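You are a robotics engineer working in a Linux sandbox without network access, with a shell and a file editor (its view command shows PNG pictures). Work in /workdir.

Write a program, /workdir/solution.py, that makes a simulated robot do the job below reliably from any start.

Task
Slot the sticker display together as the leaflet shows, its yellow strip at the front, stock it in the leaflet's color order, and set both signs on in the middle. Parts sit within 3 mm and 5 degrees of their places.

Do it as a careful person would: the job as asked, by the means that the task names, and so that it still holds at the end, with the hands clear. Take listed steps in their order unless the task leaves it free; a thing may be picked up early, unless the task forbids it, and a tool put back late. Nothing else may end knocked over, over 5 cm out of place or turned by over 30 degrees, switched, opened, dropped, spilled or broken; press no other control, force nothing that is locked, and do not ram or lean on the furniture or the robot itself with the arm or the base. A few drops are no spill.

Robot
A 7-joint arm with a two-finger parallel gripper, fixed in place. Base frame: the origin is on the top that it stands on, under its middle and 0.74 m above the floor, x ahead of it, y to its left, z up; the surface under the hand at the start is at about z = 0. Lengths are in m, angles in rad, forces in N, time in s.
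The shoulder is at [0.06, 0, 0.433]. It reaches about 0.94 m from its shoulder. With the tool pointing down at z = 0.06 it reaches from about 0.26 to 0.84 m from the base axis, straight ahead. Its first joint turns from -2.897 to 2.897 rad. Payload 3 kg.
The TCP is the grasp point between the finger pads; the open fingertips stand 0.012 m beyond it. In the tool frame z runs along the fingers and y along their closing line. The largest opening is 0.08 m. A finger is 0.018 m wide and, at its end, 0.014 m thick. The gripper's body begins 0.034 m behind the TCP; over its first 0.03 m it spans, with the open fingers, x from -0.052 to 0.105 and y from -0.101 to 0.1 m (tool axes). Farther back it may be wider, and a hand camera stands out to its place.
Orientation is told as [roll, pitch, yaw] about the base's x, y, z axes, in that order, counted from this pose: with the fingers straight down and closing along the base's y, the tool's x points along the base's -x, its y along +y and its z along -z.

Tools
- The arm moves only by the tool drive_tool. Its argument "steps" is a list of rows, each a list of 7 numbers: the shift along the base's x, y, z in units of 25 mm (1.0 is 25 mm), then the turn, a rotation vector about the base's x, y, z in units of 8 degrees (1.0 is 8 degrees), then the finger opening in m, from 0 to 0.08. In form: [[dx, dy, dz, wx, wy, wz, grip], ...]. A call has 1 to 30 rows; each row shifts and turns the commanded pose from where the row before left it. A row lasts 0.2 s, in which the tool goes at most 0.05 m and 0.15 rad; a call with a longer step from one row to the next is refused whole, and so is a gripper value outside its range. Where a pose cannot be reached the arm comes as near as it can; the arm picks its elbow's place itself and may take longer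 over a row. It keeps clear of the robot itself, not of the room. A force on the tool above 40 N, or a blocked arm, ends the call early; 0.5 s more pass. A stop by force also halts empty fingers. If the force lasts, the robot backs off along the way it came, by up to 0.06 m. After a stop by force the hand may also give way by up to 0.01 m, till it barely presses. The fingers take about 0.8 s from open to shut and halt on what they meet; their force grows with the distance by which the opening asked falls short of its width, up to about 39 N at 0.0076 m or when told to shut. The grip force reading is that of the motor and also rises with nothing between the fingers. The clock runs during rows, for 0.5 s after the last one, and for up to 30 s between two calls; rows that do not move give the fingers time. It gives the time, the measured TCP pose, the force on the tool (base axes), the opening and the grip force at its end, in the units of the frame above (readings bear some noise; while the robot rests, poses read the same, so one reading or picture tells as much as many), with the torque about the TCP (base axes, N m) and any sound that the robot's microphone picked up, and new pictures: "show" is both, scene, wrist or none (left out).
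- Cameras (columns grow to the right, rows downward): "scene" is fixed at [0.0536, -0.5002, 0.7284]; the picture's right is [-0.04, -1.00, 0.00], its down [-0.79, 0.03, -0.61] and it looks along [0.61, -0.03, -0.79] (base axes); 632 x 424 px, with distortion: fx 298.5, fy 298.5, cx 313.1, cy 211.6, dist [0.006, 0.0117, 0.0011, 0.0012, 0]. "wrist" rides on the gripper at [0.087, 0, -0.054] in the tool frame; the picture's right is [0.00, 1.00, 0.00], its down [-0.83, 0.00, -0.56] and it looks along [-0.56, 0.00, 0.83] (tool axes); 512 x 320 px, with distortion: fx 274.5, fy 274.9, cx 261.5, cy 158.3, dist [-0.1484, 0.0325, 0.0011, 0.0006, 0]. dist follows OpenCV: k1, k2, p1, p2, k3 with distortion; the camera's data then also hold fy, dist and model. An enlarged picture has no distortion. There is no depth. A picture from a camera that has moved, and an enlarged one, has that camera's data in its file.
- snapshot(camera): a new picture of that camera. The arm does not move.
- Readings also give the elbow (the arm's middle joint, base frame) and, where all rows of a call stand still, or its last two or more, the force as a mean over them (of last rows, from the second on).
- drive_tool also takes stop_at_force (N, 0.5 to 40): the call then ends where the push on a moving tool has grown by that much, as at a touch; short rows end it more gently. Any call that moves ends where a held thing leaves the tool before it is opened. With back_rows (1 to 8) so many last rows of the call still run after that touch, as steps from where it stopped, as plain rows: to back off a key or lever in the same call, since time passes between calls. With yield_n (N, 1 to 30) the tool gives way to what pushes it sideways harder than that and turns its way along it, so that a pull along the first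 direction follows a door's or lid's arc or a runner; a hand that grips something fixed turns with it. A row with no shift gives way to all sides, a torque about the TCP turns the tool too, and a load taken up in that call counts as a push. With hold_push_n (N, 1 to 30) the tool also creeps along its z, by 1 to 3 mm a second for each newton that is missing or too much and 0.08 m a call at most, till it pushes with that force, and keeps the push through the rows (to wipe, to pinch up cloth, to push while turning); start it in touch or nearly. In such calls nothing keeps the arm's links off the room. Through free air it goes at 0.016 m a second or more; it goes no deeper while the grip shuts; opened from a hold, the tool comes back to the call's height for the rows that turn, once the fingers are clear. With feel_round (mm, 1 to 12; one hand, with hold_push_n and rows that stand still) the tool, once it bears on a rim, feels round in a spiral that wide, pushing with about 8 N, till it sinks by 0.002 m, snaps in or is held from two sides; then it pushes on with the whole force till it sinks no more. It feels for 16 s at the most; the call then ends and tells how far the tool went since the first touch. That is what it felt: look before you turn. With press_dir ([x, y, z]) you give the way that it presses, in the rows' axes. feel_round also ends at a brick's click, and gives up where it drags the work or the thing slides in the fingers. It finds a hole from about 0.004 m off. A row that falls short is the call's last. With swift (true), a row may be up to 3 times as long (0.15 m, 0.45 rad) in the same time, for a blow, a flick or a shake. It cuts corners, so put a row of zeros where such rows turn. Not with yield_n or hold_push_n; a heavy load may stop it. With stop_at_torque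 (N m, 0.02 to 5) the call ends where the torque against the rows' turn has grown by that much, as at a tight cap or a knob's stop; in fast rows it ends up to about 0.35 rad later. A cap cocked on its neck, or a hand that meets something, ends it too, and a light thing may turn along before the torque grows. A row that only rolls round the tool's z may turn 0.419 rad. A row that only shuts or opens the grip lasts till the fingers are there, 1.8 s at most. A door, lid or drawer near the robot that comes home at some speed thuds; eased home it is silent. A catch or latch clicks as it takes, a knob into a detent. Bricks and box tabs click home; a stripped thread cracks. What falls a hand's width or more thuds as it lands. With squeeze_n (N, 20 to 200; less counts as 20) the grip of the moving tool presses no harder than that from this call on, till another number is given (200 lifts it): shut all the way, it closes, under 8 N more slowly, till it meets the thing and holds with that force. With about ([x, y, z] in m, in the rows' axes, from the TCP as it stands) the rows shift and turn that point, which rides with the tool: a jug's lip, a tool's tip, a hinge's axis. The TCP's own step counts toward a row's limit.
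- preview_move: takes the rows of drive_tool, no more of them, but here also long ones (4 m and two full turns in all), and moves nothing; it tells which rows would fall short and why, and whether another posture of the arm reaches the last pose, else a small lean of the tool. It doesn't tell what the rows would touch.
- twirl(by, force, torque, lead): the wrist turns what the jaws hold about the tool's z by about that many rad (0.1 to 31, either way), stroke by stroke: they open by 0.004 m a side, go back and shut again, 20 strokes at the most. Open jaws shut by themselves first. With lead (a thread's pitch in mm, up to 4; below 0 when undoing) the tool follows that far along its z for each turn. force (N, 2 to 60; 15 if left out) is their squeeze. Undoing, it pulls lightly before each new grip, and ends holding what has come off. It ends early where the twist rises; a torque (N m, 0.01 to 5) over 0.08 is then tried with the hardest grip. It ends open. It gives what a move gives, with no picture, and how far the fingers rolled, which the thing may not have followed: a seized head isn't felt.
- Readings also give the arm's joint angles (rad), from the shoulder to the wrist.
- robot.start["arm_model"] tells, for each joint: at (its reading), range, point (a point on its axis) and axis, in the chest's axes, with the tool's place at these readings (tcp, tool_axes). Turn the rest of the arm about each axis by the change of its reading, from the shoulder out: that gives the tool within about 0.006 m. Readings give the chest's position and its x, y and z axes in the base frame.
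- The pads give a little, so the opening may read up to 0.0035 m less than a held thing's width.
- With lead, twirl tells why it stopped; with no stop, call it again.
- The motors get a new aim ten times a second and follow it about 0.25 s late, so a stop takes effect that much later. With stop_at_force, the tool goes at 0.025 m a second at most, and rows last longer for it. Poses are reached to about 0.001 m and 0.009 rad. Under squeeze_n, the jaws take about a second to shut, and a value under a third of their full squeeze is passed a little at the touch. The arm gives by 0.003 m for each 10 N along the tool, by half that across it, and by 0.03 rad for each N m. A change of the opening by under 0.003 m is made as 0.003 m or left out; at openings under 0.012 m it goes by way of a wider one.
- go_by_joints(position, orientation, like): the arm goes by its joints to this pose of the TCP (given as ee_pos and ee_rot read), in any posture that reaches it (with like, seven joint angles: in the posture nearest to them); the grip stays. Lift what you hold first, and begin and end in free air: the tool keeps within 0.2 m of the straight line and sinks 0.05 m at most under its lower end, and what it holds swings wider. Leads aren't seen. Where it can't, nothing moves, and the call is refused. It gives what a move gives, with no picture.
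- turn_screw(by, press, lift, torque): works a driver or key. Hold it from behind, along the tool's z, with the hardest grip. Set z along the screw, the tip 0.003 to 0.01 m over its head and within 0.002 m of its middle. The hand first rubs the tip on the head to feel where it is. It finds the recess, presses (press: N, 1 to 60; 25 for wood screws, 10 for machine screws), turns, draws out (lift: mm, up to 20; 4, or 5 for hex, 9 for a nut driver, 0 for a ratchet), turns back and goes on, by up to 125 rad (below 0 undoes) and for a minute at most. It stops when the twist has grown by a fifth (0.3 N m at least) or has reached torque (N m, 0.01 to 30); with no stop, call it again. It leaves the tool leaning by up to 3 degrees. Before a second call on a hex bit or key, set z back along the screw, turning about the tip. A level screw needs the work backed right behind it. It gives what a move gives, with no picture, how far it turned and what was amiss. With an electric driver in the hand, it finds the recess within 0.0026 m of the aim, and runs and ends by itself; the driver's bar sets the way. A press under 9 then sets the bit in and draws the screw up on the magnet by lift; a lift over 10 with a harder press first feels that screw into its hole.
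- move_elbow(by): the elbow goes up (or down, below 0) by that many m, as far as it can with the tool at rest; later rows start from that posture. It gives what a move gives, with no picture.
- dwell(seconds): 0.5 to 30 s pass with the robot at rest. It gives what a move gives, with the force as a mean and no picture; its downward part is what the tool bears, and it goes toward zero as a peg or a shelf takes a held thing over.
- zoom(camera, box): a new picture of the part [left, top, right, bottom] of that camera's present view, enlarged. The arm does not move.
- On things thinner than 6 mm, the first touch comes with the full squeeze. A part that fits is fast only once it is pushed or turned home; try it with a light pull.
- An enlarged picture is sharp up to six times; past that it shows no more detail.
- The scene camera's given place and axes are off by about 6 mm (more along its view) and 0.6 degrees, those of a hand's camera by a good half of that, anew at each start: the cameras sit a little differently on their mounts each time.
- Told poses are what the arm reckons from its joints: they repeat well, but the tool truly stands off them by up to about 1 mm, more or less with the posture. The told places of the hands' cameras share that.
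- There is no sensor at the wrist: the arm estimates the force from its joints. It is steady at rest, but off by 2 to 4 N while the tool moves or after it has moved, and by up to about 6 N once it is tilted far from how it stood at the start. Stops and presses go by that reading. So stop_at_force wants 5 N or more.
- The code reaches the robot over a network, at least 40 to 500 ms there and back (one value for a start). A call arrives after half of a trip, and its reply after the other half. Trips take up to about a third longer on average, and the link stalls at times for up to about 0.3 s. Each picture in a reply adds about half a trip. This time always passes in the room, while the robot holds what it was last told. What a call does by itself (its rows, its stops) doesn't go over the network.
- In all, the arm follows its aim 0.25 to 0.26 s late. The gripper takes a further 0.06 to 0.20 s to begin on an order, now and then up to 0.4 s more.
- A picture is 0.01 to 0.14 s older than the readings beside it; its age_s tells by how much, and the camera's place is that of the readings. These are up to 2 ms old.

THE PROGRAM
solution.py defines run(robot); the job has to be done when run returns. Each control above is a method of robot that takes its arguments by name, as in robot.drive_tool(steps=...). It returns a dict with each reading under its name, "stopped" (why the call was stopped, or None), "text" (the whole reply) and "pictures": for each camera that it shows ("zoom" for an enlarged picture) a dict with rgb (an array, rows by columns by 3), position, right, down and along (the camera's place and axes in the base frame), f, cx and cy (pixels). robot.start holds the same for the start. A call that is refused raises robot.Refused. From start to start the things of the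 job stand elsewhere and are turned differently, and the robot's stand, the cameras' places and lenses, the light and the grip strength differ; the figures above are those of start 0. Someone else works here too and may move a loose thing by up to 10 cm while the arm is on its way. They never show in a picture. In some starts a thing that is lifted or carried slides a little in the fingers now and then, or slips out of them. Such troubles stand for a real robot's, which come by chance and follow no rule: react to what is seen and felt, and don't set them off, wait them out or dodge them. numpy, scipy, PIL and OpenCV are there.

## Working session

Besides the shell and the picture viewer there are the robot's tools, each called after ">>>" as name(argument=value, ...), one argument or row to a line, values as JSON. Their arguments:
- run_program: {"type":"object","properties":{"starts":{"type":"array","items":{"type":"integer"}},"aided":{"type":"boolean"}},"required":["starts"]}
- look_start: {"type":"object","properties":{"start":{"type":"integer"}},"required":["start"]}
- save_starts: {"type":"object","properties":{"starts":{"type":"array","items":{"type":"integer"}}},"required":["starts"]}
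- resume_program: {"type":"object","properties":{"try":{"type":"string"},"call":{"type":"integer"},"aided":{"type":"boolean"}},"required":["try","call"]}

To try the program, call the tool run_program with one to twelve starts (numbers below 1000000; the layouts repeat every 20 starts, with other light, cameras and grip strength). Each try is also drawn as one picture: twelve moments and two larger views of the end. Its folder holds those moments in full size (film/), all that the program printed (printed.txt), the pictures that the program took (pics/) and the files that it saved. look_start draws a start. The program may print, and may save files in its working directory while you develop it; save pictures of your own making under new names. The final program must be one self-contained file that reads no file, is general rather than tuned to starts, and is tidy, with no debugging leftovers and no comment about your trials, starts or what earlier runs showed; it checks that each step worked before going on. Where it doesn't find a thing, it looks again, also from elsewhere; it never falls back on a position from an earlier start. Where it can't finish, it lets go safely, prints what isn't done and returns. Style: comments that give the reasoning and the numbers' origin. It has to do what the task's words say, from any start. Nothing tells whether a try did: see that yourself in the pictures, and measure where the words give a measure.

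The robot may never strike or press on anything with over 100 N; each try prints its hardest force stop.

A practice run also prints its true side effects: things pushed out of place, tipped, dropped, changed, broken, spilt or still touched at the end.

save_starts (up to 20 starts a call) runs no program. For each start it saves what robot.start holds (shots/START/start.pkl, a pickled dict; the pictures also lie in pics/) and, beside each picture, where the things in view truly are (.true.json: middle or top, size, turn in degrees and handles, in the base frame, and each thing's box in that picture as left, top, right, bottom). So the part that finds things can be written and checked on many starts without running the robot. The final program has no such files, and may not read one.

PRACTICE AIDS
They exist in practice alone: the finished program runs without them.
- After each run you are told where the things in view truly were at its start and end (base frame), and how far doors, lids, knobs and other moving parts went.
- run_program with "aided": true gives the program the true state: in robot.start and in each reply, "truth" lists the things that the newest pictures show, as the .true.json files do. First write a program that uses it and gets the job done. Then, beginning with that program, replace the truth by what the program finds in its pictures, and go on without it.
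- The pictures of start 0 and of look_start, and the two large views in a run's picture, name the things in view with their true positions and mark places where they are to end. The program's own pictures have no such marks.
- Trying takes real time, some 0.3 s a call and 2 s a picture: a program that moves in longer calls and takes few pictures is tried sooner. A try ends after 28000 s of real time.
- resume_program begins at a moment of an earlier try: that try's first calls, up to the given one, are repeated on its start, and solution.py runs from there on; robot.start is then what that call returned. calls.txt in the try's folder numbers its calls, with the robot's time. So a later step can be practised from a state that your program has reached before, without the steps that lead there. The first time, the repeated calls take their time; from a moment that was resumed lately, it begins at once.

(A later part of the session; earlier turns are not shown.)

```bash
cd /workdir && cat src/60_job.py
```

```text
# ----------------------------------------------------------------------------
# The job
# ----------------------------------------------------------------------------

TOUCH = 6           # N; the force reading wanders by up to 4 while the arm moves
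SEATED = 0.004      # half the shortest way in (a slot's 8 mm): a part that touches lower than this is home
SLID = 0.0075       # one that stops twice this low, past all rims, is home too: it has slid down between the pads
PATIENCE = 3800     # s, five times what the job takes


class Job(Bench):
    def __init__(self, robot):
        super().__init__(robot)
        self.structure, self.stock, (self.small_sign, header) = frame_parts(), boxes(), signs()
        self.small_sign.carrier, header.carrier = self.structure[4], self.structure[7]
        self.sequence = self.structure + [self.small_sign, *self.stock.values(), header]
        self.parts = list(self.sequence)

    # ---- keeping track

    def refit(self, part, view):
        """Brings a resting part's pose up to date, if the view bears that out. Returns the merit."""
        before = part.pose
        merit = refine(part, [view], self.backdrop(part), inverse(part.pose) @ frame(part.middle),
                       [0.002, 0.002, 0, 0, 0, 0.03], [0.008, 0.008, 0, 0, 0, 0.12])
        part.pose = part.pose if merit > GOOD else before
        return merit

    def track(self, part, view, exactly=True):
        """Checks a resting part against a view. Returns whether it is there, or None if the view can't tell."""
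        if not view.shows(view.project(apply(part.pose, part.shape.corners))).any():
            return None
        match, seen = agreement(part, [view], self.backdrop(part))
        if seen < 0.4:
            return None
        if match > 0.4 and not exactly or self.refit(part, view) > GOOD:
            return True
        return None if match > (0 if exactly else -0.2) else False      # from afar, blur mixes its colours

    def notice(self, view):
        """Checks the loose parts against a view: someone may have moved one, out of sight or into it."""
        for part in self.parts:
            if part.pose is None or part.placed or part is self.held:
                continue
            distance = np.linalg.norm((part.middle - self.arm.pose[:3, 3])[:2])
            there = self.track(part, view, distance < 0.13)
            # If it has been missed from here before, and was found after all, this view misleads.
            if there is False and np.linalg.norm(view.pose[:3, 3] - part.missed_from) > 0.04:
                part.missed_from = view.pose[:3, 3]
                self.lose(part)
            elif there is None and distance < 0.25:
                if (np.linalg.norm(self.stray_colour(part, [view]) - part.middle, axis=1) < 0.13).sum() > 100:
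                    self.seek(part, [view], SURE, part.stances[:1])
        for part in self.parts:
            if part.pose is None:
                self.seek(part, [view], SURE)
        self.bare.add(view, self.things())

    def make_out(self, part, views):
        """Whether these views show the part for sure, or a close look at the two largest patches of its colour."""
        if self.seek(part, views, SURE):
            return True
        spots = self.stray_colour(part, views)
        for _ in range(2):
            if len(spots) < 10:
                break
            some = spots[::1 + len(spots) // 200]
            company = np.linalg.norm(some[:, None] - some, axis=2) < 0.04
            spot = some[company[company.sum(1).argmax()]].mean(0)
            if self.study(part, spot):
                return True
            spots = spots[np.linalg.norm(spots - spot, axis=1) > 0.08]
        return False

    def find(self, part):
        """Looks round where the part was last seen, then all over the mat."""
        part.may_lie = True
        for azimuth in (0, 120, 240) if part.last_seen is not None else ():
            view = self.look_at(part.last_seen, heading(part.last_seen) / DEG + azimuth, 75, 0.38)
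            if view and self.make_out(part, [view]):
                return
        part.last_seen = None
        if not any(self.make_out(part, self.sweep(turned)) for turned in (0, 60)):
            raise Trouble(f"the {part.name} was not found")

    def sight_display(self, view=None):
        """Refits the base together with what is on it, as the arm's reckoning differs from pose to pose.
        Returns False if it had to be searched for."""
        group = [self.base] + [part for part in self.parts if part.placed]
        seats = [inverse(self.base.pose) @ thing.pose for thing in group]

        def fits(view):
            spread = [0.0015, 0.0015, 0.0005, 0.0005, 0.0005, 0.005]
            return fit(group, [view], self.backdrop(*group), self.base.pose, spread, (5, 3, 2, 2))[0] > 0.5

        if view and fits(view):
            return True
        for azimuth in (90, 30, 150):
            view = self.look_at(self.base.middle, self.facing + azimuth, 70, 0.4)
            if view and fits(view):
                return False
            floor, resting = within(self.base.middle, 0.25, lambda points: self.level), stance(self.base.shape, UPRIGHT)
            merit, pose = search(self.base, [view] if view else [], self.backdrop(*group), [resting], floor)
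            if merit > LIKELY:
                for thing, seat in zip(group, seats):
                    thing.pose = levelled(pose, self.base.pose[2, 3]) @ seat
                if fits(view):
                    return False
        raise Trouble("the display is not where it was")

    def sight_held(self, view):
        """Finds how the part sits in the fingers: it can slide and swivel between the pads, but little else."""
        part = self.held
        merit = refine(part, [view], self.backdrop(part), self.grasp,
                       [0.001, 0.0002, 0.0005, 0.003, 0.008, 0.003], [0.005, 0.0002, 0.005, 0.003, 0.08, 0.003],
                       [shift(z=-drop * MM) @ part.pose for drop in (5, 10, 15)]
                       + [self.arm.pose @ turn(EY, swivel * DEG) @ inverse(self.grasp) for swivel in (-5, 5)])
        self.grasp = inverse(part.pose) @ self.arm.pose
        return merit

    def inspect(self, part, views):
        """Whether the views bear out that the part is in its place."""
        before = part.pose
        if refine(part, views, self.backdrop(part), frame(part.shape.middle),
                  [0.001, 0.0007, 0.0005, 0.005, 0.005, 0.01], [0.005, 0.002, 0.005, 0.05, 0.05, 0.03]) < GOOD:
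            part.pose = before
            return False
        self.tell_from_twin(part, views)
        return self.sits_right(part)

    def confirm(self, part, went_well):
        """Checks a part that has just been let go. The view from above may mislead,
        so it is enough only for a part that went straight in."""
        place, views = self.nearest_place(part), []
        seat = inverse(self.base.pose) @ shift(z=place[2, 3] - part.pose[2, 3]) @ part.pose
        for azimuth in (None, 50, 130):
            view = self.snap() if azimuth is None else self.look_at(part.middle, self.facing + azimuth, 56, 0.26)
            if view and self.sight_display(view):
                views.append(view)
                part.pose = self.base.pose @ seat
                if (went_well or azimuth) and self.inspect(part, views):
                    return True
        part.in_doubt = True
        return False

    def places(self, part):
        """The poses in which the part is in its place."""
        place = self.base.pose @ shift(*np.array(part.place) * MM)
        if part.carrier and part.carrier.placed:    # a rail has some play in its notches
            place = place @ shift(y=apply(inverse(place), apply(part.carrier.pose, part.carrier.shape.size[2] * EZ))[1])
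        return [place @ turn(EZ, angle * DEG) for angle in part.turns]

    def nearest_place(self, part):
        return min(self.places(part), key=lambda place: apart(place, part.pose)[1])

    def sits_right(self, part):
        """The task allows 3 mm and 5 degrees; a fifth of that is kept for the error of the measure."""
        middle = frame(part.shape.middle)
        distance, angle = apart(self.nearest_place(part) @ middle, part.pose @ middle)
        return distance < 0.0024 and angle < 4 * DEG

    # ---- choosing what to do

    def parking(self, part, rests, needed):
        """Stops on bare mat. If the part has to make room for some hands, it may stay at those that do so."""
        def appeal(spots):
            """Easy reach, room for the hand beside the display and the leaflet, and not by the table's front edge."""
            on_base = apply(inverse(self.base.pose), spots)
            to_leaflet = distances_to_blocks(apply(inverse(self.leaflet.pose), spots), self.leaflet.shape.bounds)
            cost = (3 * np.maximum(0, abs(np.linalg.norm(spots, axis=1) - 0.56) - 0.12)
                    + np.maximum(0, 0.21 - np.linalg.norm(on_base, axis=1)) + 2 * np.maximum(0, 0.11 - to_leaflet)
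                    + 2 * np.maximum(0, -0.07 - on_base[:, 1]))
            if needed:
                nearest = np.min([np.linalg.norm((spots - tool[:3, 3])[:, :2], axis=1) for tool, _ in needed], axis=0)
                cost += 2.5 * np.maximum(0, 0.17 - nearest)
            return -0.2 * cost

        def makes_room(pose):
            points = apply(pose, part.shape.skin[::8])
            return all(distances_to_blocks(apply(inverse(tool), points), hand_blocks(gap)).min() > 0.015
                       and distances_to_wrist(points, tool).min() > 0.01 for tool, gap in needed)

        return [Stop(pose, 0.4 - 10 * merit + 0.5 * apart(pose, part.pose)[0],
                     CARRY_PRICE * (k > 0) if needed is not None and makes_room(pose) else np.inf)
                for k, resting in enumerate(rests)
                for pose, merit in self.bare.free_poses(part.shape, resting, self.things(part), appeal)]

    def in_holders(self, part):
        """Stops on end in the empty holders, for a fallen plate. It is put there leaning, so it settles a known way."""
        poses = [turn(EZ, yaw) @ turn(axis, part.prop_lean * DEG) @ stance(part.shape, on_end)
                 for yaw, axis, on_end in itertools.product((0, np.pi), (EX, -EX), ON_END)]
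        return [Stop(other.holder.pose @ pose, 0.5, np.inf, "holder") for other in self.parts for pose in poses
                if other.holder in self.holders and (other.placed or other is part)]

    def plan(self, part, needed=None, pinned=()):
        """The next carry toward getting the part to its place, or only out of the way of some needed hands.
        It may be that of a neighbour that has to make room first. None if there is no way."""
        grasps = part.grasps
        if self.held:
            grasps = [self.held_by._replace(tool=self.grasp, width=self.held_gap + 0.001, roll=0)]
        stops = [Stop(place, 0, 0, "home") for place in self.places(part)] if needed is None else []
        carry = stops and Chains(self, part, grasps, stops, []).first_carry()
        if carry and carry.price < 2 * CARRY_PRICE:     # no longer chain can be cheaper
            return carry
        stops += self.parking(part, [UPRIGHT] if part.upright else part.rests, needed)
        if part.prop_lean and not part.upright and needed is None:
            stops += self.in_holders(part)
        carry = self.first_of_chain(part, grasps, stops, needed, pinned)
        if carry or self.held or part.upright and (needed is not None or not part.may_lie):
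            return carry
        # No grasp fits it squarely as it leans there. Let go on bare mat, it will lie flat.
        # If it is propped up, the fingertips may reach lower than it does.
        raised = shift(z=np.clip(part.bottom - self.level, 0, 0.015))
        stops = [stop._replace(kind="dump", pose=raised @ stop.pose)
                 for stop in self.parking(part, [frame(axes=part.pose[:3, :3])], needed or [])]
        grasps = rough_grasps(part, self.floor(part.middle), self.base.pose[:3, 0])
        return self.first_of_chain(part, grasps, stops, needed, pinned)

    def foresee(self, part):
        """Notes whether the finished frame would leave the hand less than 5 mm to spare at this part."""
        poses = {other: other.pose for other in self.parts if other is not part}
        for other in poses:
            other.pose = self.places(other)[0] if other in self.structure else None
        carry = part.pose is not None and self.plan(part, [], pinned=self.structure)
        part.shut_in = not (carry and carry.room > 0.005)
        for other, pose in poses.items():
            other.pose = pose

    def next_carry(self, wanted):
        """A sign that would be shut in is fetched out after the steps, once no part of the frame is in the way."""
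        sign = self.small_sign
        early = sign.shut_in and sign.pose is not None and wanted in self.structure[2:] and self.plan(sign, [])
        return early if early and early.part not in self.structure else self.plan(wanted)

    def first_of_chain(self, part, grasps, stops, needed, pinned):
        """Pinned parts stay where they are: they wait for this one, or can't be moved."""
        pinned = [*pinned, part]
        while grasps and stops:
            loose = [] if self.held or len(pinned) > 3 else [p for p in self.parts if not (p.placed or p in pinned)]
            carry = Chains(self, part, grasps, stops, loose).first_carry()
            if not carry or not carry.blockers:
                return carry
            if first := self.plan(carry.blockers[0], (needed or []) + carry.hands, pinned):
                return first
            pinned.append(carry.blockers[0])
        return None

    # ---- taking and putting

    def make_sure_of(self, part):
        if part.pose is not None and part.in_doubt:
            spot = part.middle
            if np.linalg.norm(spot - self.base.middle) < 0.15:      # what went wrong there may have moved the display
                self.sight_display()
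            if not self.study(part, spot):
                part.last_seen = spot
        if part.pose is None:
            self.find(part)
        if part.in_doubt and not self.study(part, part.middle):
            raise Trouble(f"the {part.name} could not be made out")

    def approach(self, wanted):
        """Looks from above the grasp till the plan stands, and returns its first carry.
        None if the part turns out to be in its place."""
        self.unwind()
        for attempt in range(7):
            for part in self.parts:
                # What has gone from sight may now stand in the hand's way.
                if part is wanted or part.pose is None and part.last_seen is not None:
                    self.make_sure_of(part)
            if self.sits_right(wanted):
                return None
            carry = self.next_carry(wanted)
            if carry is None:
                wanted.in_doubt = True
                raise Trouble(f"there is no way to grip the {wanted.name}")
            if carry.part.in_doubt:
                self.make_sure_of(carry.part)
                continue
            over = self.aloft(carry.grasp.over(carry.part.pose, 0.02))
            distance, angle = apart(self.arm.pose, over)
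            self.arm.grip = carry.opening
            if attempt and distance < 0.03 and angle < 0.3:
                return carry
            self.travel(over)
            self.notice(self.snap())
        raise Trouble(f"the {wanted.name} does not keep still")

    def close_in(self, part, grasp):
        """Comes down till the fingertips are just over the part, and looks once more."""
        near = grasp.over(part.pose, 0.02)
        self.move(self.column(near, (self.arm.pose - near)[2, 3])[::-1] + [near], pace=0.03)
        view = self.snap()
        if agreement(part, [view], self.backdrop(part))[1] > 0.4 and self.refit(part, view) < POOR:
            part.in_doubt = True
        distance, angle = apart(near, grasp.over(part.pose, 0.02))
        if part.in_doubt or distance > 0.004 or angle > 4 * DEG:
            raise Trouble("it is not where it was seen")

    def take(self, part, grasp):
        """Grips the part and lifts it."""
        arm, tool = self.arm, grasp.over(part.pose)
        try:
            self.move([grasp.over(part.pose, 0.015), shift(z=grasp.feel) @ tool], pace=0.005, stop_at_force=2 * TOUCH)
            if grasp.feel:
                arm.follow([shift(z=-grasp.feel) @ tool], pace=0.001, stop_at_force=TOUCH)
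            arm.set_grip(0.0, squeeze_n=200 if part.firm else 20)       # no limit, or the least that the gripper offers
            if not max(grasp.width - 0.0045, 0.0006) < arm.gap < grasp.width + 0.002:
                raise Trouble(f"the fingers closed to {arm.gap / MM:.0f} mm")
        except Trouble:
            self.mishaps.append(tool)
            part.in_doubt = True
            raise
        # The pads centre the part and square it; the rest of the hand's error stays in the grasp.
        self.grasp = grasp.tool @ twist(untwist(inverse(tool) @ arm.pose) * [1, 0, 1, 0, 1, 0])
        self.held, self.held_by, self.held_gap, self.taken_from = part, grasp, arm.gap, part.pose
        part.shut_in = False
        self.move(self.column(arm.pose, 0.02), pace=0.008)
        # What stands by itself is better put back than carried with half the pads off it.
        if not (part.holder or part.carrier):
            self.sight_held(self.snap())
            if apart(self.grasp, grasp.tool)[0] > 0.007:
                self.set_down(self.taken_from, grasp.gap)
                raise Trouble("it slid in the fingers")

    def hover(self, pose):
        """Holds the part at this pose. Returns a view of what is below, and whether it shows the part for certain."""
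        arm, over = self.arm, pose @ self.grasp
        if np.linalg.norm((arm.pose - over)[:2, 3]) < 0.01 and apart(arm.pose, over)[1] < 0.2:
            self.move([shift(z=max(0, (over - arm.pose)[2, 3])) @ arm.commanded, over], pace=0.01)
        else:
            self.travel(over)
        view = self.snap()
        return view, self.sight_held(view) > POOR

    def beside(self, goal, offsets):
        """The goal, moved by these frames about its own origin and along the display's axes."""
        site = frame(goal[:3, 3], self.base.pose[:3, :3])
        return site @ offsets @ inverse(site) @ goal

    def lower(self, goal, way, aside=(0, 0, 0), landed_at=None):
        """Brings the held part down a way, so many mm aside, till it touches. If it has landed on something, it is
        lifted off that first. Returns how far it is above the goal."""
        lift, touched = ([], []) if landed_at is None else ([shift(z=0.002) @ self.arm.commanded], [landed_at / MM])
        path = self.beside(goal, shift(*np.multiply(aside, MM)) @ way.frames(touched)) @ self.grasp
        self.arm.follow([*lift, *path], pace=0.005, stop_at_force=TOUCH)
        self.check_hold()
        return (self.held.pose - goal)[2, 3]

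    def work_in(self, goal, way):
        """The tightest fits leave 0.4 mm a side, and the arm's aim has steps of 1 mm. So a part that lands on a rim
        is tried a little to one side. Returns how far it stayed above the goal: at first, and in the end."""
        aside, nudges = np.zeros(3), [sign * nudge for nudge in way.nudges for sign in (1, -1)]
        first = height = self.lower(goal, way)
        # A stop where there is no rim may be the force reading's own doing.
        tries = [aside] * int(min(abs(height / MM - rim) for rim in way.rims) > 2.5) + nudges
        while height > SEATED and tries:
            before, nudge = height, tries.pop(0)
            height = self.lower(goal, way, aside + nudge, height)
            if height < before - 0.003:     # past one rim, on to the next
                aside, tries = aside + nudge, list(nudges)
            elif height < min(SLID, (min(way.rims) - 2.5) * MM):
                return first, 0.0
        return first, height

    def insert(self, part, goal):
        """Brings the held part home, with a look before each round of tries. Returns whether it went straight in."""
        seat = inverse(self.base.pose) @ goal
        for attempt in range(3):
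            view, seen = self.hover(self.beside(self.base.pose @ seat, shift(z=0.012) @ part.way.frames()[0]))
            if not seen:
                raise Trouble("it is not seen in the fingers")
            if self.sight_display(view):
                first, last = self.work_in(self.nearest_place(part), part.way)
                if last <= SEATED:
                    return abs(first) < 0.0015 and not attempt
        self.mishaps.append(self.base.pose @ seat @ self.grasp)
        raise Trouble(f"the {part.name} does not go in")

    def set_down(self, goal, gap, way=STRAIGHT_DOWN):
        """Lowers the held part to a pose on the floor. It settles there, however it sat in the fingers."""
        part = self.held
        if not len(way.nudges):
            self.lower(goal, way)
        elif self.work_in(goal, way)[1] > SEATED:
            self.mishaps.append(goal @ self.grasp)
            raise Trouble("it does not go into the holder")
        self.let_go(gap)
        part.pose = goal

    def let_go(self, gap):
        leaving, self.held = self.held_by.leaving(self.held.pose), None
        self.arm.set_grip(gap)
        off = leaving @ self.arm.commanded
        self.move([off] + self.column(off, 0.06), pace=0.015)

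    def advance(self, wanted):
        """One carry toward getting this part into its place."""
        carry = self.approach(wanted)
        if carry is None:
            wanted.placed = True
            return
        part, grasp, goal, kind = carry.part, carry.grasp, carry.stop.pose, carry.stop.kind
        self.close_in(part, grasp)
        self.take(part, grasp)
        if kind == "home":
            went_well = self.insert(part, goal)
            self.let_go(grasp.gap)
            part.placed = self.confirm(part, went_well)
        else:
            view, seen = self.hover(shift(z=0.03) @ goal)
            self.notice(view)
            self.set_down(goal, grasp.gap, INTO_HOLDER if kind == "holder" else STRAIGHT_DOWN)
            part.in_doubt = kind != "mat" or not seen
            if kind == "dump":      # a setback, or it might go on for ever
                raise Trouble("it cannot be gripped squarely")

    def recover(self):
        """After a step that failed: leaves the hand empty and in free air."""
        arm = self.arm
        if not self.held:
            arm.set_grip(max(arm.grip, arm.gap + 0.008, 0.0122))
        arm.follow(self.column(arm.commanded, (self.aloft(arm.pose) - arm.pose)[2, 3]), pace=0.015)
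        self.check_hold()
        if self.held:
            carry = self.plan(self.held, needed=[])
            goal = carry.stop.pose if carry else self.taken_from
            self.travel(shift(z=0.03) @ goal @ self.grasp)
            self.held.in_doubt = True
            self.set_down(goal, max(self.held_gap + 0.01, 0.0122))

    def see_to(self, part):
        """Tries till the part is in its place, or six tries have gone wrong."""
        reason, setbacks = "it does not sit right", 0
        for _ in range(14):
            if part.placed or setbacks == 6:
                break
            if self.arm.reading["time_s"] > PATIENCE:
                raise Trouble("the job takes too long")
            try:
                if self.held:
                    self.recover()
                self.advance(part)
            except Trouble as trouble:
                reason, setbacks = str(trouble), setbacks + 1
                with contextlib.suppress(Trouble):
                    self.recover()
        if not part.placed:
            print(f"The {part.name} is given up for now: {reason}.")

    def review(self):
        """Looks the whole display over from two sides. A part in doubt gets views of its own."""
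        views = [self.look_at(self.around(0, 0, 0.05), self.facing + azimuth, 56, 0.3) for azimuth in (55, 125)]
        views = [view for view in views if view and self.sight_display(view)]
        for part in self.parts:
            if part.placed and views and agreement(part, views, self.backdrop(part))[1] > 0.4:
                before = part.pose
                if self.inspect(part, views) or self.confirm(part, False):
                    continue
                if part in self.structure:      # the rest pins it by now
                    part.pose = before
                    print(f"The {part.name} may be out of its place.")
                else:
                    part.placed = False

    def prepare(self):
        """Finds everything, and lists the parts in the order of the leaflet's steps."""
        views = self.survey()
        self.find_parts(views)
        self.foresee(self.small_sign)
        order = self.read_leaflet()
        self.sequence[9:-1] = [assign(self.stock[order[row, column]], row, column)
                               for row in range(3) for column in (2, 1, 0)]

    def assemble(self):
        for part in self.sequence:
            self.see_to(part)
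            if part in self.structure and not part.placed:      # all that follows rests on it
                return
        self.review()
        for part in self.sequence:
            self.see_to(part)

    def withdraw(self):
        with contextlib.suppress(Trouble):
            self.recover()
            self.travel(self.aloft(self.arm.pose, 0.1))


def run(robot):
    job = Job(robot)
    try:
        job.prepare()
        job.assemble()
    except Trouble as trouble:
        print(f"Stopped: {trouble}.")
    job.withdraw()
    left = [part.name for part in job.sequence if not part.placed]
    print("Not in place: " + ", ".join(left) + "." if left else "The display is built, stocked and signed.")
```

```bash
cd /workdir && cat src/50_bench.py
```

```text
# ----------------------------------------------------------------------------
# The bench: what is known to be where, and moving and looking without touching it
# ----------------------------------------------------------------------------

WHOLE = (0, 0, 512, 320)          # the hand camera's whole picture,
PAST_FINGERS = (64, 0, 448, 240)  # and the part that the fingers leave free
CLOSE_UP = (128, 40, 384, 200)
# A find's merit is its colours' agreement plus the share of its edges found, so 2 at best.
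SURE, GOOD, LIKELY, POOR = 1.3, 1.1, 0.9, 0.65
# The median colours of the mat, the base and the leaflet, in the palette's terms.
USUAL = {"mat": (63, 80, 103), "wood": (170, 134, 90), "white": (147, 147, 140)}


def within(centre, radius, floor):
    """That floor, cut down to a disc."""
    return lambda points: np.where(np.linalg.norm((points - centre)[..., :2], axis=-1) < radius, floor(points), np.nan)


def among(spots, height):
    """A floor of this height, as far as these spots reach."""
    sides = ConvexHull(spots[:, :2]).equations
    return lambda points: np.where((points[..., :2] @ sides[:, :2].T + sides[:, 2] < 0).all(-1), height, np.nan)


class BareMat:
    """A map of where the mat has been seen bare. The signs' stands are known by this alone."""
    CELL = 0.005

    def __init__(self, mat):
        self.mat = mat
        self.corner = mat.shape.corners[0, :2] + self.CELL / 2
        self.votes = np.zeros(np.round(mat.shape.size[:2] / self.CELL).astype(int))

    def points(self, cells):
        return apply(self.mat.pose, np.c_[self.corner + self.CELL * cells, np.zeros(len(cells))])

    def cells(self, points):
        cells = np.round((apply(inverse(self.mat.pose), points)[..., :2] - self.corner) / self.CELL).astype(int)
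        return tuple(np.moveaxis(np.clip(cells, 0, np.array(self.votes.shape) - 1), -1, 0))

    def add(self, view, things):
        cells = np.argwhere(np.isfinite(self.votes))
        pixels = view.project(self.points(cells))
        shown = view.shows(pixels, 2)
        x, y = pixels[shown].astype(int).T
        hidden = np.any([np.isfinite(view.shadow(thing)[y // 2, x // 2]) for thing in things + [view.hand]], axis=0)
        self.votes[tuple(cells[shown].T)] += (2 * view.likeness("mat")[y, x] - 1) * ~hidden

    def free_poses(self, shape, resting, things, appeal):
        """For every 30 degrees, the four best poses of the shape, so turned, on bare mat. Each comes with its
        merit: its room (m) plus the appeal of its spot."""
        free = self.votes > 0
        free[[0, -1]] = free[:, [0, -1]] = False
        for thing in things:
            free[self.cells(apply(thing.pose, thing.shape.skin))] = False
        distance = distance_transform_edt(free) * self.CELL
        spots = self.points(2 * np.argwhere(free[::2, ::2]))
        body = np.r_[shape.corners, shape.corners[0] + shape.size * scatter(30, 3)]
        poses = []
        for yaw in range(0, 360, 30):
            turned = turn(EZ, yaw * DEG) @ stance(shape, resting)
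            room = distance[self.cells(spots[:, None] + apply(turned, body))].min(1)
            merit = np.where(room > 0.009, np.minimum(room, 0.04) + appeal(spots), -np.inf)
            for _ in range(4):
                if np.isfinite(merit.max(initial=-np.inf)):
                    spot = spots[merit.argmax()]
                    poses.append((frame(spot) @ turned, merit.max()))
                    merit[np.linalg.norm(spots - spot, axis=1) < 0.08] = -np.inf
        return poses


class Obstacles:
    """The skins of some things, as one cloud of points."""
    FAR = 0.02

    def __init__(self, things):
        skins = [apply(thing.pose, thing.shape.skin) for thing in things]
        self.things, self.points = things, np.concatenate(skins)
        self.owners = np.repeat(np.arange(len(things)), [len(skin) for skin in skins])

    def distances(self, pose, blocks):
        """How far each thing is from these blocks, given in this frame. FAR stands for more."""
        points = apply(inverse(pose), self.points)
        near = ((points > blocks[:, 0].min(0) - self.FAR) & (points < blocks[:, 1].max(0) + self.FAR)).all(1)
        distances = np.full(len(self.things), self.FAR)
        np.minimum.at(distances, self.owners[near], distances_to_blocks(points[near], blocks))
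        return distances

    def from_hand(self, tool, gap):
        """How far each thing is from the hand and the wrist. The arm itself keeps its wrist off the first thing,
        which is its pedestal."""
        distances = self.distances(tool, hand_blocks(gap))
        gaps = distances_to_wrist(self.points, tool)
        near = (gaps < self.FAR) & (self.owners > 0)
        np.minimum.at(distances, self.owners[near], gaps[near])
        return distances


class Bench:
    def __init__(self, robot):
        self.robot, self.arm = robot, Arm(robot)
        self.camera = Camera()
        self.mount = inverse(self.arm.pose) @ View(robot.start["pictures"]["wrist"], self.camera).told
        self.sightings = []       # pairs of the tool's and the camera's told poses
        self.base, self.leaflet = Thing("base", base_shape()), Thing("leaflet", leaflet_shape())
        self.mat, self.table = Thing("mat", mat_shape()), Thing("table", table_shape())
        self.pedestal = Thing("pedestal", pedestal_shape(), np.eye(4))
        self.parts, self.holders = [], []
        self.level = MAT_HEIGHT * MM      # the mat's top
        self.bare = BareMat(self.mat)
        self.held, self.held_by, self.held_gap, self.taken_from = None, None, 0.0, None
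        self.grasp = None         # the tool's pose in the held part's frame
        self.mishaps = []         # tool poses at which a step went wrong
        self.unseen = 0.305       # how high a thing may be that stands unseen: at first, a leaning A3 sheet

    def things(self, *but):
        return [t for t in [self.pedestal, self.base, self.leaflet] + self.holders + self.parts
                if t.pose is not None and t not in but]

    def backdrop(self, *but):
        return self.things(*but) + [self.table] * (self.table.pose is not None)

    @property
    def ceiling(self):
        """The hand travels above all that is loose."""
        return max([self.unseen] + [part.top + 0.02 for part in self.parts
                                    if not (part.pose is None or part.placed or part is self.held)])

    @property
    def facing(self):
        """The heading of the display's x, in degrees; a look from its front goes 90 more."""
        return heading(self.base.pose[:3, 0]) / DEG

    def on_mat(self, points, margin=0.0):
        return (abs(apply(inverse(self.mat.pose), points)[..., :2]) < self.mat.shape.size[:2] / 2 + margin).all(-1)

    # ---- clearances

    def headroom(self, tool, gap):
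        """How far the hand is above the mat or the table. All but the fingers are known less well, by 4 mm."""
        corners = apply(tool, [corners_of(*block) for block in hand_blocks(gap)])
        floor = 0.0 if self.mat.pose is None else self.level - MAT_HEIGHT * MM * ~self.on_mat(corners, 0.01)
        return ((corners[..., 2] - floor).min(1) - 0.004 * (np.arange(len(corners)) >= 8)).min()

    def is_free(self, tool, obstacles):
        """Whether the hand and its load have 15 mm all round at this pose."""
        rooms = obstacles.from_hand(tool, max(self.arm.gap, self.arm.grip))
        if self.held:
            rooms = np.r_[rooms, obstacles.distances(tool @ inverse(self.grasp), self.held.shape.bounds)]
        return rooms.min() > 0.015

    def underside(self, tool):
        """The height of the lowest point of the hand or its load."""
        heights = lowest(tool, hand_blocks(OPEN))
        if self.held:
            heights = np.r_[heights, lowest(tool @ inverse(self.grasp), self.held.shape.bounds)]
        return heights.min()

    def aloft(self, tool, extra=0.0):
        """This pose, raised if need be till the hand and its load are above the ceiling."""
        for _ in range(2):
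            tool = self.arm.chain.eased(shift(z=max(0, self.ceiling + extra - self.underside(tool))) @ tool)
        return tool

    def column(self, tool, height):
        """Poses on the way straight up. Any lean sets in so slowly that the ends of a load stay off the floor."""
        return [self.arm.chain.eased(shift(z=z) @ tool, (z - 0.01) / 0.1)
                for z in np.linspace(0, height, 2 + int(height / 0.02))[1:]]

    # ---- moving

    def lowered(self, poses, obstacles, first, last):
        """A way across that has been let down as far as there is room, so that a load that slips has no far fall.
        It rises and falls only once, and keeps above the first and the last height at its ends."""
        heights = []
        for tool in poses:
            drop, most = 0.0, self.underside(tool) - self.level - 0.028     # the signs' stands are 20 mm high
            while drop < most and self.is_free(shift(z=-min(drop + 0.012, most)) @ tool, obstacles):
                drop = min(drop + 0.012, most)
            heights.append(tool[2, 3] - drop)
        heights = maximum_filter1d([first, *heights, last], 3)[1:-1]
        heights = np.minimum(np.maximum.accumulate(heights), np.maximum.accumulate(heights[::-1])[::-1])
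        return [self.arm.chain.eased(shift(z=z - tool[2, 3]) @ tool) for z, tool in zip(heights, poses)]

    def route(self, goal):
        """A path through free air: up, across and down. None if there is none."""
        arm, obstacles = self.arm, Obstacles(self.things(self.held))
        for extra, detour in itertools.product((0, 0.04, 0.09, 0.2), (False, True)):
            up, over = self.aloft(arm.pose, extra), self.aloft(goal, extra)
            across = arm.chain.swing(up, over, 0.02)
            if detour:      # by way of an easy pose: upright, at middle reach
                middle = across[len(across) // 2]
                via = tool_pose(0.55 * unit(middle[:3, 3] * [1, 1, 0]) + middle[2, 3] * EZ, yaw=yaw_of(middle))
                across = arm.chain.swing(up, via, 0.02) + arm.chain.swing(via, over, 0.02)
            across = [self.aloft(T) for T in across]
            if not all(self.is_free(T, obstacles) for T in across if min(apart(T, up)[0], apart(T, over)[0]) > 0.03):
                continue
            ways = [[up] + across]
            if self.held and all(part.pose is not None for part in self.parts):
                ways.insert(0, self.lowered(ways[0], obstacles, arm.pose[2, 3], goal[2, 3]))
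            for way in ways:
                if arm.chain.solve(way + [goal], 0.03)[1].all():
                    rise = self.column(arm.pose, (way[0] - arm.pose)[2, 3])
                    fall = self.column(goal, (way[-1] - goal)[2, 3])
                    return rise + way[1:] + fall[::-1] + [goal]
        return None

    def move(self, path, **options):
        """Follows a path that should be free."""
        stopped = self.arm.follow(path, **options)
        self.check_hold()
        distance, angle = apart(self.arm.pose, path[-1])
        if distance > 0.004 or angle > 0.04:
            raise Trouble(f"the arm fell {distance / MM:.0f} mm and {angle / DEG:.0f} degrees short ({stopped})")

    def travel(self, goal):
        path = self.route(goal)
        if path is None:
            raise Trouble("there is no free way to where the hand should go")
        self.move(path, pace=0.03 if self.held else 0.045)

    def unwind(self):
        """Row by row, the arm's first and third joints can wind up against each other till one meets its stop.
        High over the middle of its reach there is room to undo that."""
        if abs(self.arm.reading["joint angles"][2]) > 0.9 and not self.held:
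            self.arm.follow(self.route(tool_pose((0.55, 0, 0.45))) or [self.arm.pose])
            if self.arm.pose[2, 3] > 0.44:
                self.arm.unwind()

    def check_hold(self):
        if self.held:
            self.held.pose = self.arm.pose @ inverse(self.grasp)
            if self.arm.gap < 0.5 * self.held_gap:
                self.lose(self.held)
                raise Trouble("it slipped out of the fingers")

    def lose(self, part):
        part.last_seen, part.pose, part.placed = part.middle * [1, 1, 0] + 0.03 * EZ, None, False
        part.may_lie = True
        if part is self.held:
            self.held = None

    # ---- looking

    def snap(self, box=WHOLE):
        picture = self.robot.zoom(camera="wrist", box=list(box))["pictures"]["zoom"]
        view = View(picture, self.camera, Thing("hand", fingers_shape(round(self.arm.gap / MM * 2) / 2)))
        self.sightings.append((self.arm.told, view.told))
        # The hand settles by up to 0.5 mm after a move's last reading; the camera's place is newer.
        view.hand.pose = self.arm.pose = view.told @ inverse(self.mount)
        self.check_hold()
        return view

    def look_at(self, point, azimuth, elevation, distance, box=PAST_FINGERS):
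        """A view of a point, from as near the given direction (degrees) as the arm can manage; or None."""
        # The box's middle lies this far off the optical axis (row 158, 275 px a radian).
        dip = ((box[1] + box[3]) / 2 - 158) / 275
        options = sorted(itertools.product(range(-150, 181, 30), (elevation, 56, 75, 88), (0, 0.08)),
                         key=lambda o: abs(o[0]) + 2 * abs(o[1] - elevation) + 300 * o[2])
        tools = []
        for swerve, steep, farther in options:
            eye = frame(point) @ turn(EZ, (azimuth + swerve + 90) * DEG) @ turn(EX, (90 + steep) * DEG)
            tools.append(eye @ shift(z=-distance - farther) @ turn(EX, dip) @ inverse(self.mount))
        self.unwind()
        obstacles = Obstacles(self.things(self.held))
        for tool, reached in zip(tools, self.arm.chain.solve(tools, 0.15)[1]):
            fit_for_it = reached and np.allclose(tool, self.aloft(tool))
            if fit_for_it and all(self.is_free(T, obstacles) for T in [tool] + self.column(tool, 0.2)):
                if path := self.route(tool):
                    self.arm.follow(path)
                    return self.snap(box)
        return None

    def find_base(self):
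        """Looks where the scene camera sees the mat, then all over the arm's reach."""
        scene = View(self.robot.zoom(camera="scene", box=[0, 0, 632, 424])["pictures"]["zoom"], Camera())
        blue = scene.on_level(np.argwhere(scene.bluest())[:, ::-1], 0.0)
        blue = blue[(abs(np.linalg.norm(blue, axis=1) - 0.6) < 0.35) & (blue[:, 0] > 0.15)]
        spots = [np.median(blue, axis=0)] if len(blue) > 200 else []
        spots += [apply(turn(EZ, angle * DEG), 0.55 * EX) for angle in (0, -30, 30, -60, 60)]
        for spot in spots:
            view = self.look_at(spot, heading(spot) / DEG, 75, 0.5, WHOLE)
            if view and view.bluest().mean() > 0.05:
                self.camera.gain = np.median(view.rgb[view.bluest()], axis=0) / USUAL["mat"]
                # The table and the floor are wooden, too, so the search keeps to the mat.
                floor = among(view.on_level(np.argwhere(view.bluest())[:, ::-1], 0.0), 0.008)
                merit, pose = search(self.base, [view], [], [stance(self.base.shape, UPRIGHT)], floor, 0.008)
                if merit > SURE:
                    self.base.pose = levelled(pose, pose[2, 3])
                    return view
        raise Trouble("the base was not found")

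    def balance(self, views):
        """The three large things serve as a colour chart, but for channels that the camera cuts off."""
        chart = (self.mat, self.base, self.leaflet)
        shown = np.array([np.median(np.concatenate([
            view.rgb[::2, ::2][np.isfinite(view.shadow(thing)) & (view.likeness(thing.shape.colour)[::2, ::2] > 0.5)]
            for view in views]), axis=0) for thing in chart])
        self.camera.gain = np.average(shown / [USUAL[thing.shape.colour] for thing in chart], 0, shown < 245)

    def calibrate(self, views):
        """The base stands still, so views of it from several sides tell how the camera sits on the hand."""
        # The camera's told place is the tool's, plus the mount, which turns with the hand,
        # plus up to 1 mm that doesn't. The last three equations keep that part small.
        tools, eyes = np.transpose(self.sightings, (1, 0, 2, 3))
        system = np.c_[np.concatenate(tools[:, :3, :3]), np.tile(np.eye(3), (len(tools), 1))]
        system, sums = np.r_[system, 0.3 * np.eye(6)[3:]], np.r_[(eyes - tools)[:, :3, 3].ravel(), 0, 0, 0]
        mount, self.arm.offset = np.linalg.lstsq(system, sums, None)[0].reshape(2, 3)
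        self.mount = frame(mount, Rotation.from_matrix((inverse(tools) @ eyes)[:, :3, :3]).mean().as_matrix())
        for view in views:
            view.hand.pose = view.told @ inverse(self.mount)
        loose = [0.004] * 3 + [0.007] * 3       # twice what the robot's maker gives
        others, spread = self.things(self.base), [0.01, 0.01, 0.01, 0, 0, 0.03]
        fit([self.base], views, others, self.base.pose, spread, (12, 9, 6, 4, 3), loose)
        share, _ = fit([self.base], views, others, self.base.pose, spread, (14, 9, 5, 3, 2, 2), loose, fingers=True)
        if share < 0.6:
            raise Trouble("the views of the base do not agree")
        self.level = self.base.pose[2, 3] - BASE_HEIGHT * MM

    def around(self, x, y, z=0.0):
        return apply(self.base.pose, (x, y, z))

    def sweep(self, turned=0):
        """Views that take in the mat and a margin round it: from the front, and toward both ends."""
        views = []
        for x, azimuth, elevation in ((-0.2, 60, 78), (-0.12, 90, 65), (0.16, 90, 72), (0.27, 0, 62), (0.3, 130, 80)):
            views.append(self.look_at(self.around(x, 0.03), self.facing + azimuth + turned, elevation, 0.44))
        return [view for view in views if view]

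    def survey(self):
        views = [self.find_base()] + self.sweep()
        self.calibrate(views)
        for azimuth in (90, 0, 180, 270):
            views += filter(None, [self.look_at(self.around(0, 0.1), self.facing + azimuth, 56, 0.5, WHOLE)])
            for thing, leaning, lean, slack in ((self.mat, 0, 0, 0.003), (self.leaflet, -30, 0.05, 0.007)):
                if thing.pose is None:
                    floor = within(self.base.middle, 0.6, lambda points: self.level - slack / 2)
                    resting = stance(thing.shape, turn(EX, leaning * DEG))
                    merit, pose = search(thing, views, self.things(), [resting], floor, slack, lean)
                    thing.pose = pose if merit > LIKELY else None
            if self.mat.pose is not None and self.leaflet.pose is not None:
                break
        else:
            raise Trouble("the mat or the leaflet was not found")
        self.balance(views)
        self.unseen = 0.135       # the tallest part stands 0.111 m high
        close = [self.look_at(self.base.middle, self.facing + azimuth, elevation, 0.28, WHOLE)
                 for azimuth, elevation in ((90, 50), (0, 80), (-90, 70))]
        views += filter(None, close)
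        self.calibrate(views)
        self.mat.pose = self.table.pose = levelled(self.mat.pose, self.level)
        return views

    def read_leaflet(self):
        """The colours in the leaflet's view from above: rows from the front, columns from the left."""
        # Eight spots in each of the nine boxes' tops, as the leaflet draws them.
        spots = itertools.product(np.diff(RAIL_Y) / 2 + RAIL_Y[:3], (-1, 0, 1), (-12, -4, 4, 12), (-2, 2))
        cells = PLAN_MIDDLE + PLAN_SCALE * np.array([(n * BOX_PITCH + dx, 0, y + dy) for y, n, dx, dy in spots])
        middle, azimuth = apply(self.leaflet.pose, PLAN_MIDDLE * MM), heading(self.leaflet.pose[:3, 1]) / DEG
        votes = np.zeros((9, 9))
        for swerve, elevation in ((0, 65), (-40, 75), (40, 56), (0, 85)):
            view = self.look_at(middle, azimuth + swerve, elevation, 0.33, (160, 60, 352, 180))
            if view:
                sheet = Thing("leaflet", self.leaflet.shape, self.leaflet.pose)
                fit([sheet], [view], self.things(self.leaflet), sheet.pose, [0.003] * 3 + [0.005] * 3, (8, 5, 3, 2))
                points = apply(sheet.pose, cells * MM)
                pixels = view.project(points)
                seen = view.shows(pixels, 1)
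                for thing in self.things(self.leaflet):
                    seen &= np.isinf(thing.hit(view.pose[:3, 3], view.rays(pixels)))
                x, y = np.round(pixels * seen[:, None]).astype(int).T
                votes += np.transpose([(view.likeness(c)[y, x] * seen).reshape(9, -1).mean(1) for c in BOX_COLOURS])
                cell, colour = linear_sum_assignment(-votes)
                # One cell may be hidden: it takes the colour that is left.
                if (votes[cell, colour] > 0.4).sum() >= 8:
                    return np.array(BOX_COLOURS)[colour].reshape(3, 3)
        raise Trouble("the leaflet's colour order could not be read")

    def floor(self, points):
        """The height of what a loose part rests on here: the table, the mat or the base. The leaflet's
        drawings are in the parts' colours, so what seems to be in it or behind it doesn't count."""
        x, y, _ = np.moveaxis(apply(inverse(self.leaflet.pose), points * [1, 1, 0]), -1, 0)
        on_base = (abs(apply(inverse(self.base.pose), points)[..., :2]) < self.base.shape.size[:2] / 2).all(-1)
        height = self.level + MM * (BASE_HEIGHT * on_base - MAT_HEIGHT * ~self.on_mat(points))
        return np.where(self.on_mat(points, 0.2) & ((abs(x) > 0.21) | (y < 0)), height, np.nan)

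    def tell_from_twin(self, part, views):
        """Turns a pose into its twin if the views say so. Returns whether they leave no doubt."""
        if part.twin is None or not part.may_lie:
            return True
        poses, others = np.array([part.pose, part.pose @ part.twin]), self.backdrop(part)
        if part.holes:      # proof is a quarter of their rims
            trials = [Thing("holes", part.holes, pose) for pose in poses]
            rims = [np.concatenate([edge_offsets(view, holes, others, 3)[2] for view in views]) for holes in trials]
            proofs = np.array([((abs(rim) < 2).sum() + 3) / (len(rim) + 10) for rim in rims]) / 0.25
        else:               # proof is half a box's white ring, or both of a rail's notches
            proofs = sum(Evidence(view, part.shape, others).weigh(poses, 600)[0] for view in views) / (270 * MM ** 2)
        if np.ptp(proofs) > 1:
            part.pose = poses[proofs.argmax()]
        return np.ptp(proofs) > 1

    def haunt(self, part):
        """The floor on which a part is sought: all of it, or that round where it was last seen."""
        return self.floor if part.last_seen is None else within(part.last_seen, 0.25, self.floor)

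    def settle(self, part, pose, views):
        """Takes a find in one of the part's stances as its pose."""
        part.pose, part.last_seen = pose, None
        if not (part.carrier and part.upright):     # a stand may raise a sign; else the floor pins the depth
            part.pose = shift(z=self.floor(part.middle) - part.bottom) @ pose
            fit([part], views, self.backdrop(part), frame(part.middle), [0.004, 0.004, 0, 0, 0, 0.03], (5, 3, 2, 2))

    def seek(self, part, views, least=LIKELY, stances=None):
        """Searches these views for a loose part, and keeps its pose if the find has that much merit."""
        others = self.backdrop(part)
        merit, pose = search(part, views, others, stances or part.stances, self.haunt(part))
        if merit > least and part.double and part.double.pose is None:
            own, alien = (agreement(Thing(p.name, p.shape, pose), views, others)[0] for p in (part, part.double))
            if own < alien + 0.2:       # the true one fits its own colour better by twice that
                return False
        if merit > least:
            self.settle(part, pose, views)
            # From afar, the small sign covers too few pixels to be sure of.
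            sure = merit > SURE and part.shape.size[0] > 0.04
            part.in_doubt = not (self.tell_from_twin(part, views) and part.upright and sure)
        return merit > least

    def stray_colour(self, part, views):
        """The spots at which these views show the part's colour though no known thing accounts for it."""
        spots = [np.zeros((0, 3))]
        for view in views:
            patch = (Evidence(view, part.shape, self.backdrop()).votes[0] > 0.5).astype(np.uint8)
            pixels = 2 * np.argwhere(cv2.erode(patch, np.ones((5, 5), np.uint8))[::2, ::2])[:, ::-1]
            spots.append(view.on_level(pixels, self.level + 0.02))
        spots = np.concatenate(spots)
        return spots[np.isfinite(self.haunt(part)(spots))]

    def study(self, part, spot):
        """Looks closely, from three sides, at a part that may lie anyhow near this spot, or lean on something.
        Returns whether it was made out."""
        looks = [self.look_at(spot, heading(spot) / DEG + swerve, 60, 0.28, CLOSE_UP) for swerve in (0, 120, -120)]
        return self.judge(part, spot, [view for view in looks if view])

    def judge(self, part, spot, views):
        """Plain resting is the likeliest, so any other pose has to fit the views clearly better."""
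        others, floor = self.backdrop(part), within(spot, 0.1, self.floor)

        def rated(pose):
            return (0, None) if pose is None else (merit_by_view(part, pose, views, others), pose)

        resting, pose = rated(search(part, views, others, part.stances, floor)[1])
        finds = [(GOOD, None)]
        if part.pose is not None and views:
            refine(part, views, others, frame(part.shape.middle), [0.002] * 3 + [0.02] * 3, [0.005] * 3 + [0.1] * 3)
            finds.append(rated(part.pose))
        if max(resting, finds[-1][0]) < 1.65:
            propped = search(part, views, others, part.stances, lambda at: floor(at) + 0.03, 0.035, tumbled=True)
            finds.append(rated(propped[1]))
        merit, part.pose = max(finds, key=lambda find: find[0])
        if resting > max(merit - 0.1, GOOD):
            self.settle(part, pose, views)
        if part.pose is not None:
            self.tell_from_twin(part, views)
        part.in_doubt, part.last_seen = False, part.last_seen if part.pose is None else None
        return part.pose is not None

    def find_parts(self, views):
        """Sure finds come first, and large parts before small ones, lest one take the place of a look-alike."""
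        parts = sorted(self.parts, key=lambda part: -len(part.shape.specks) * part.shape.speck_area)
        for turned in (0, 60):
            views = views if not turned else self.sweep(turned)
            for sure, part in itertools.product((True, False), parts):
                if part.pose is None:
                    self.seek(part, views, *((SURE, part.stances[:1]) if sure else ()))
            for view in views:
                self.bare.add(view, self.things())
            if all(part.pose is not None for part in parts):
                break
        for part in parts:
            if part.holder and part.pose is not None:
                part.holder.pose = levelled(part.pose, self.level)
                self.holders.append(part.holder)
```

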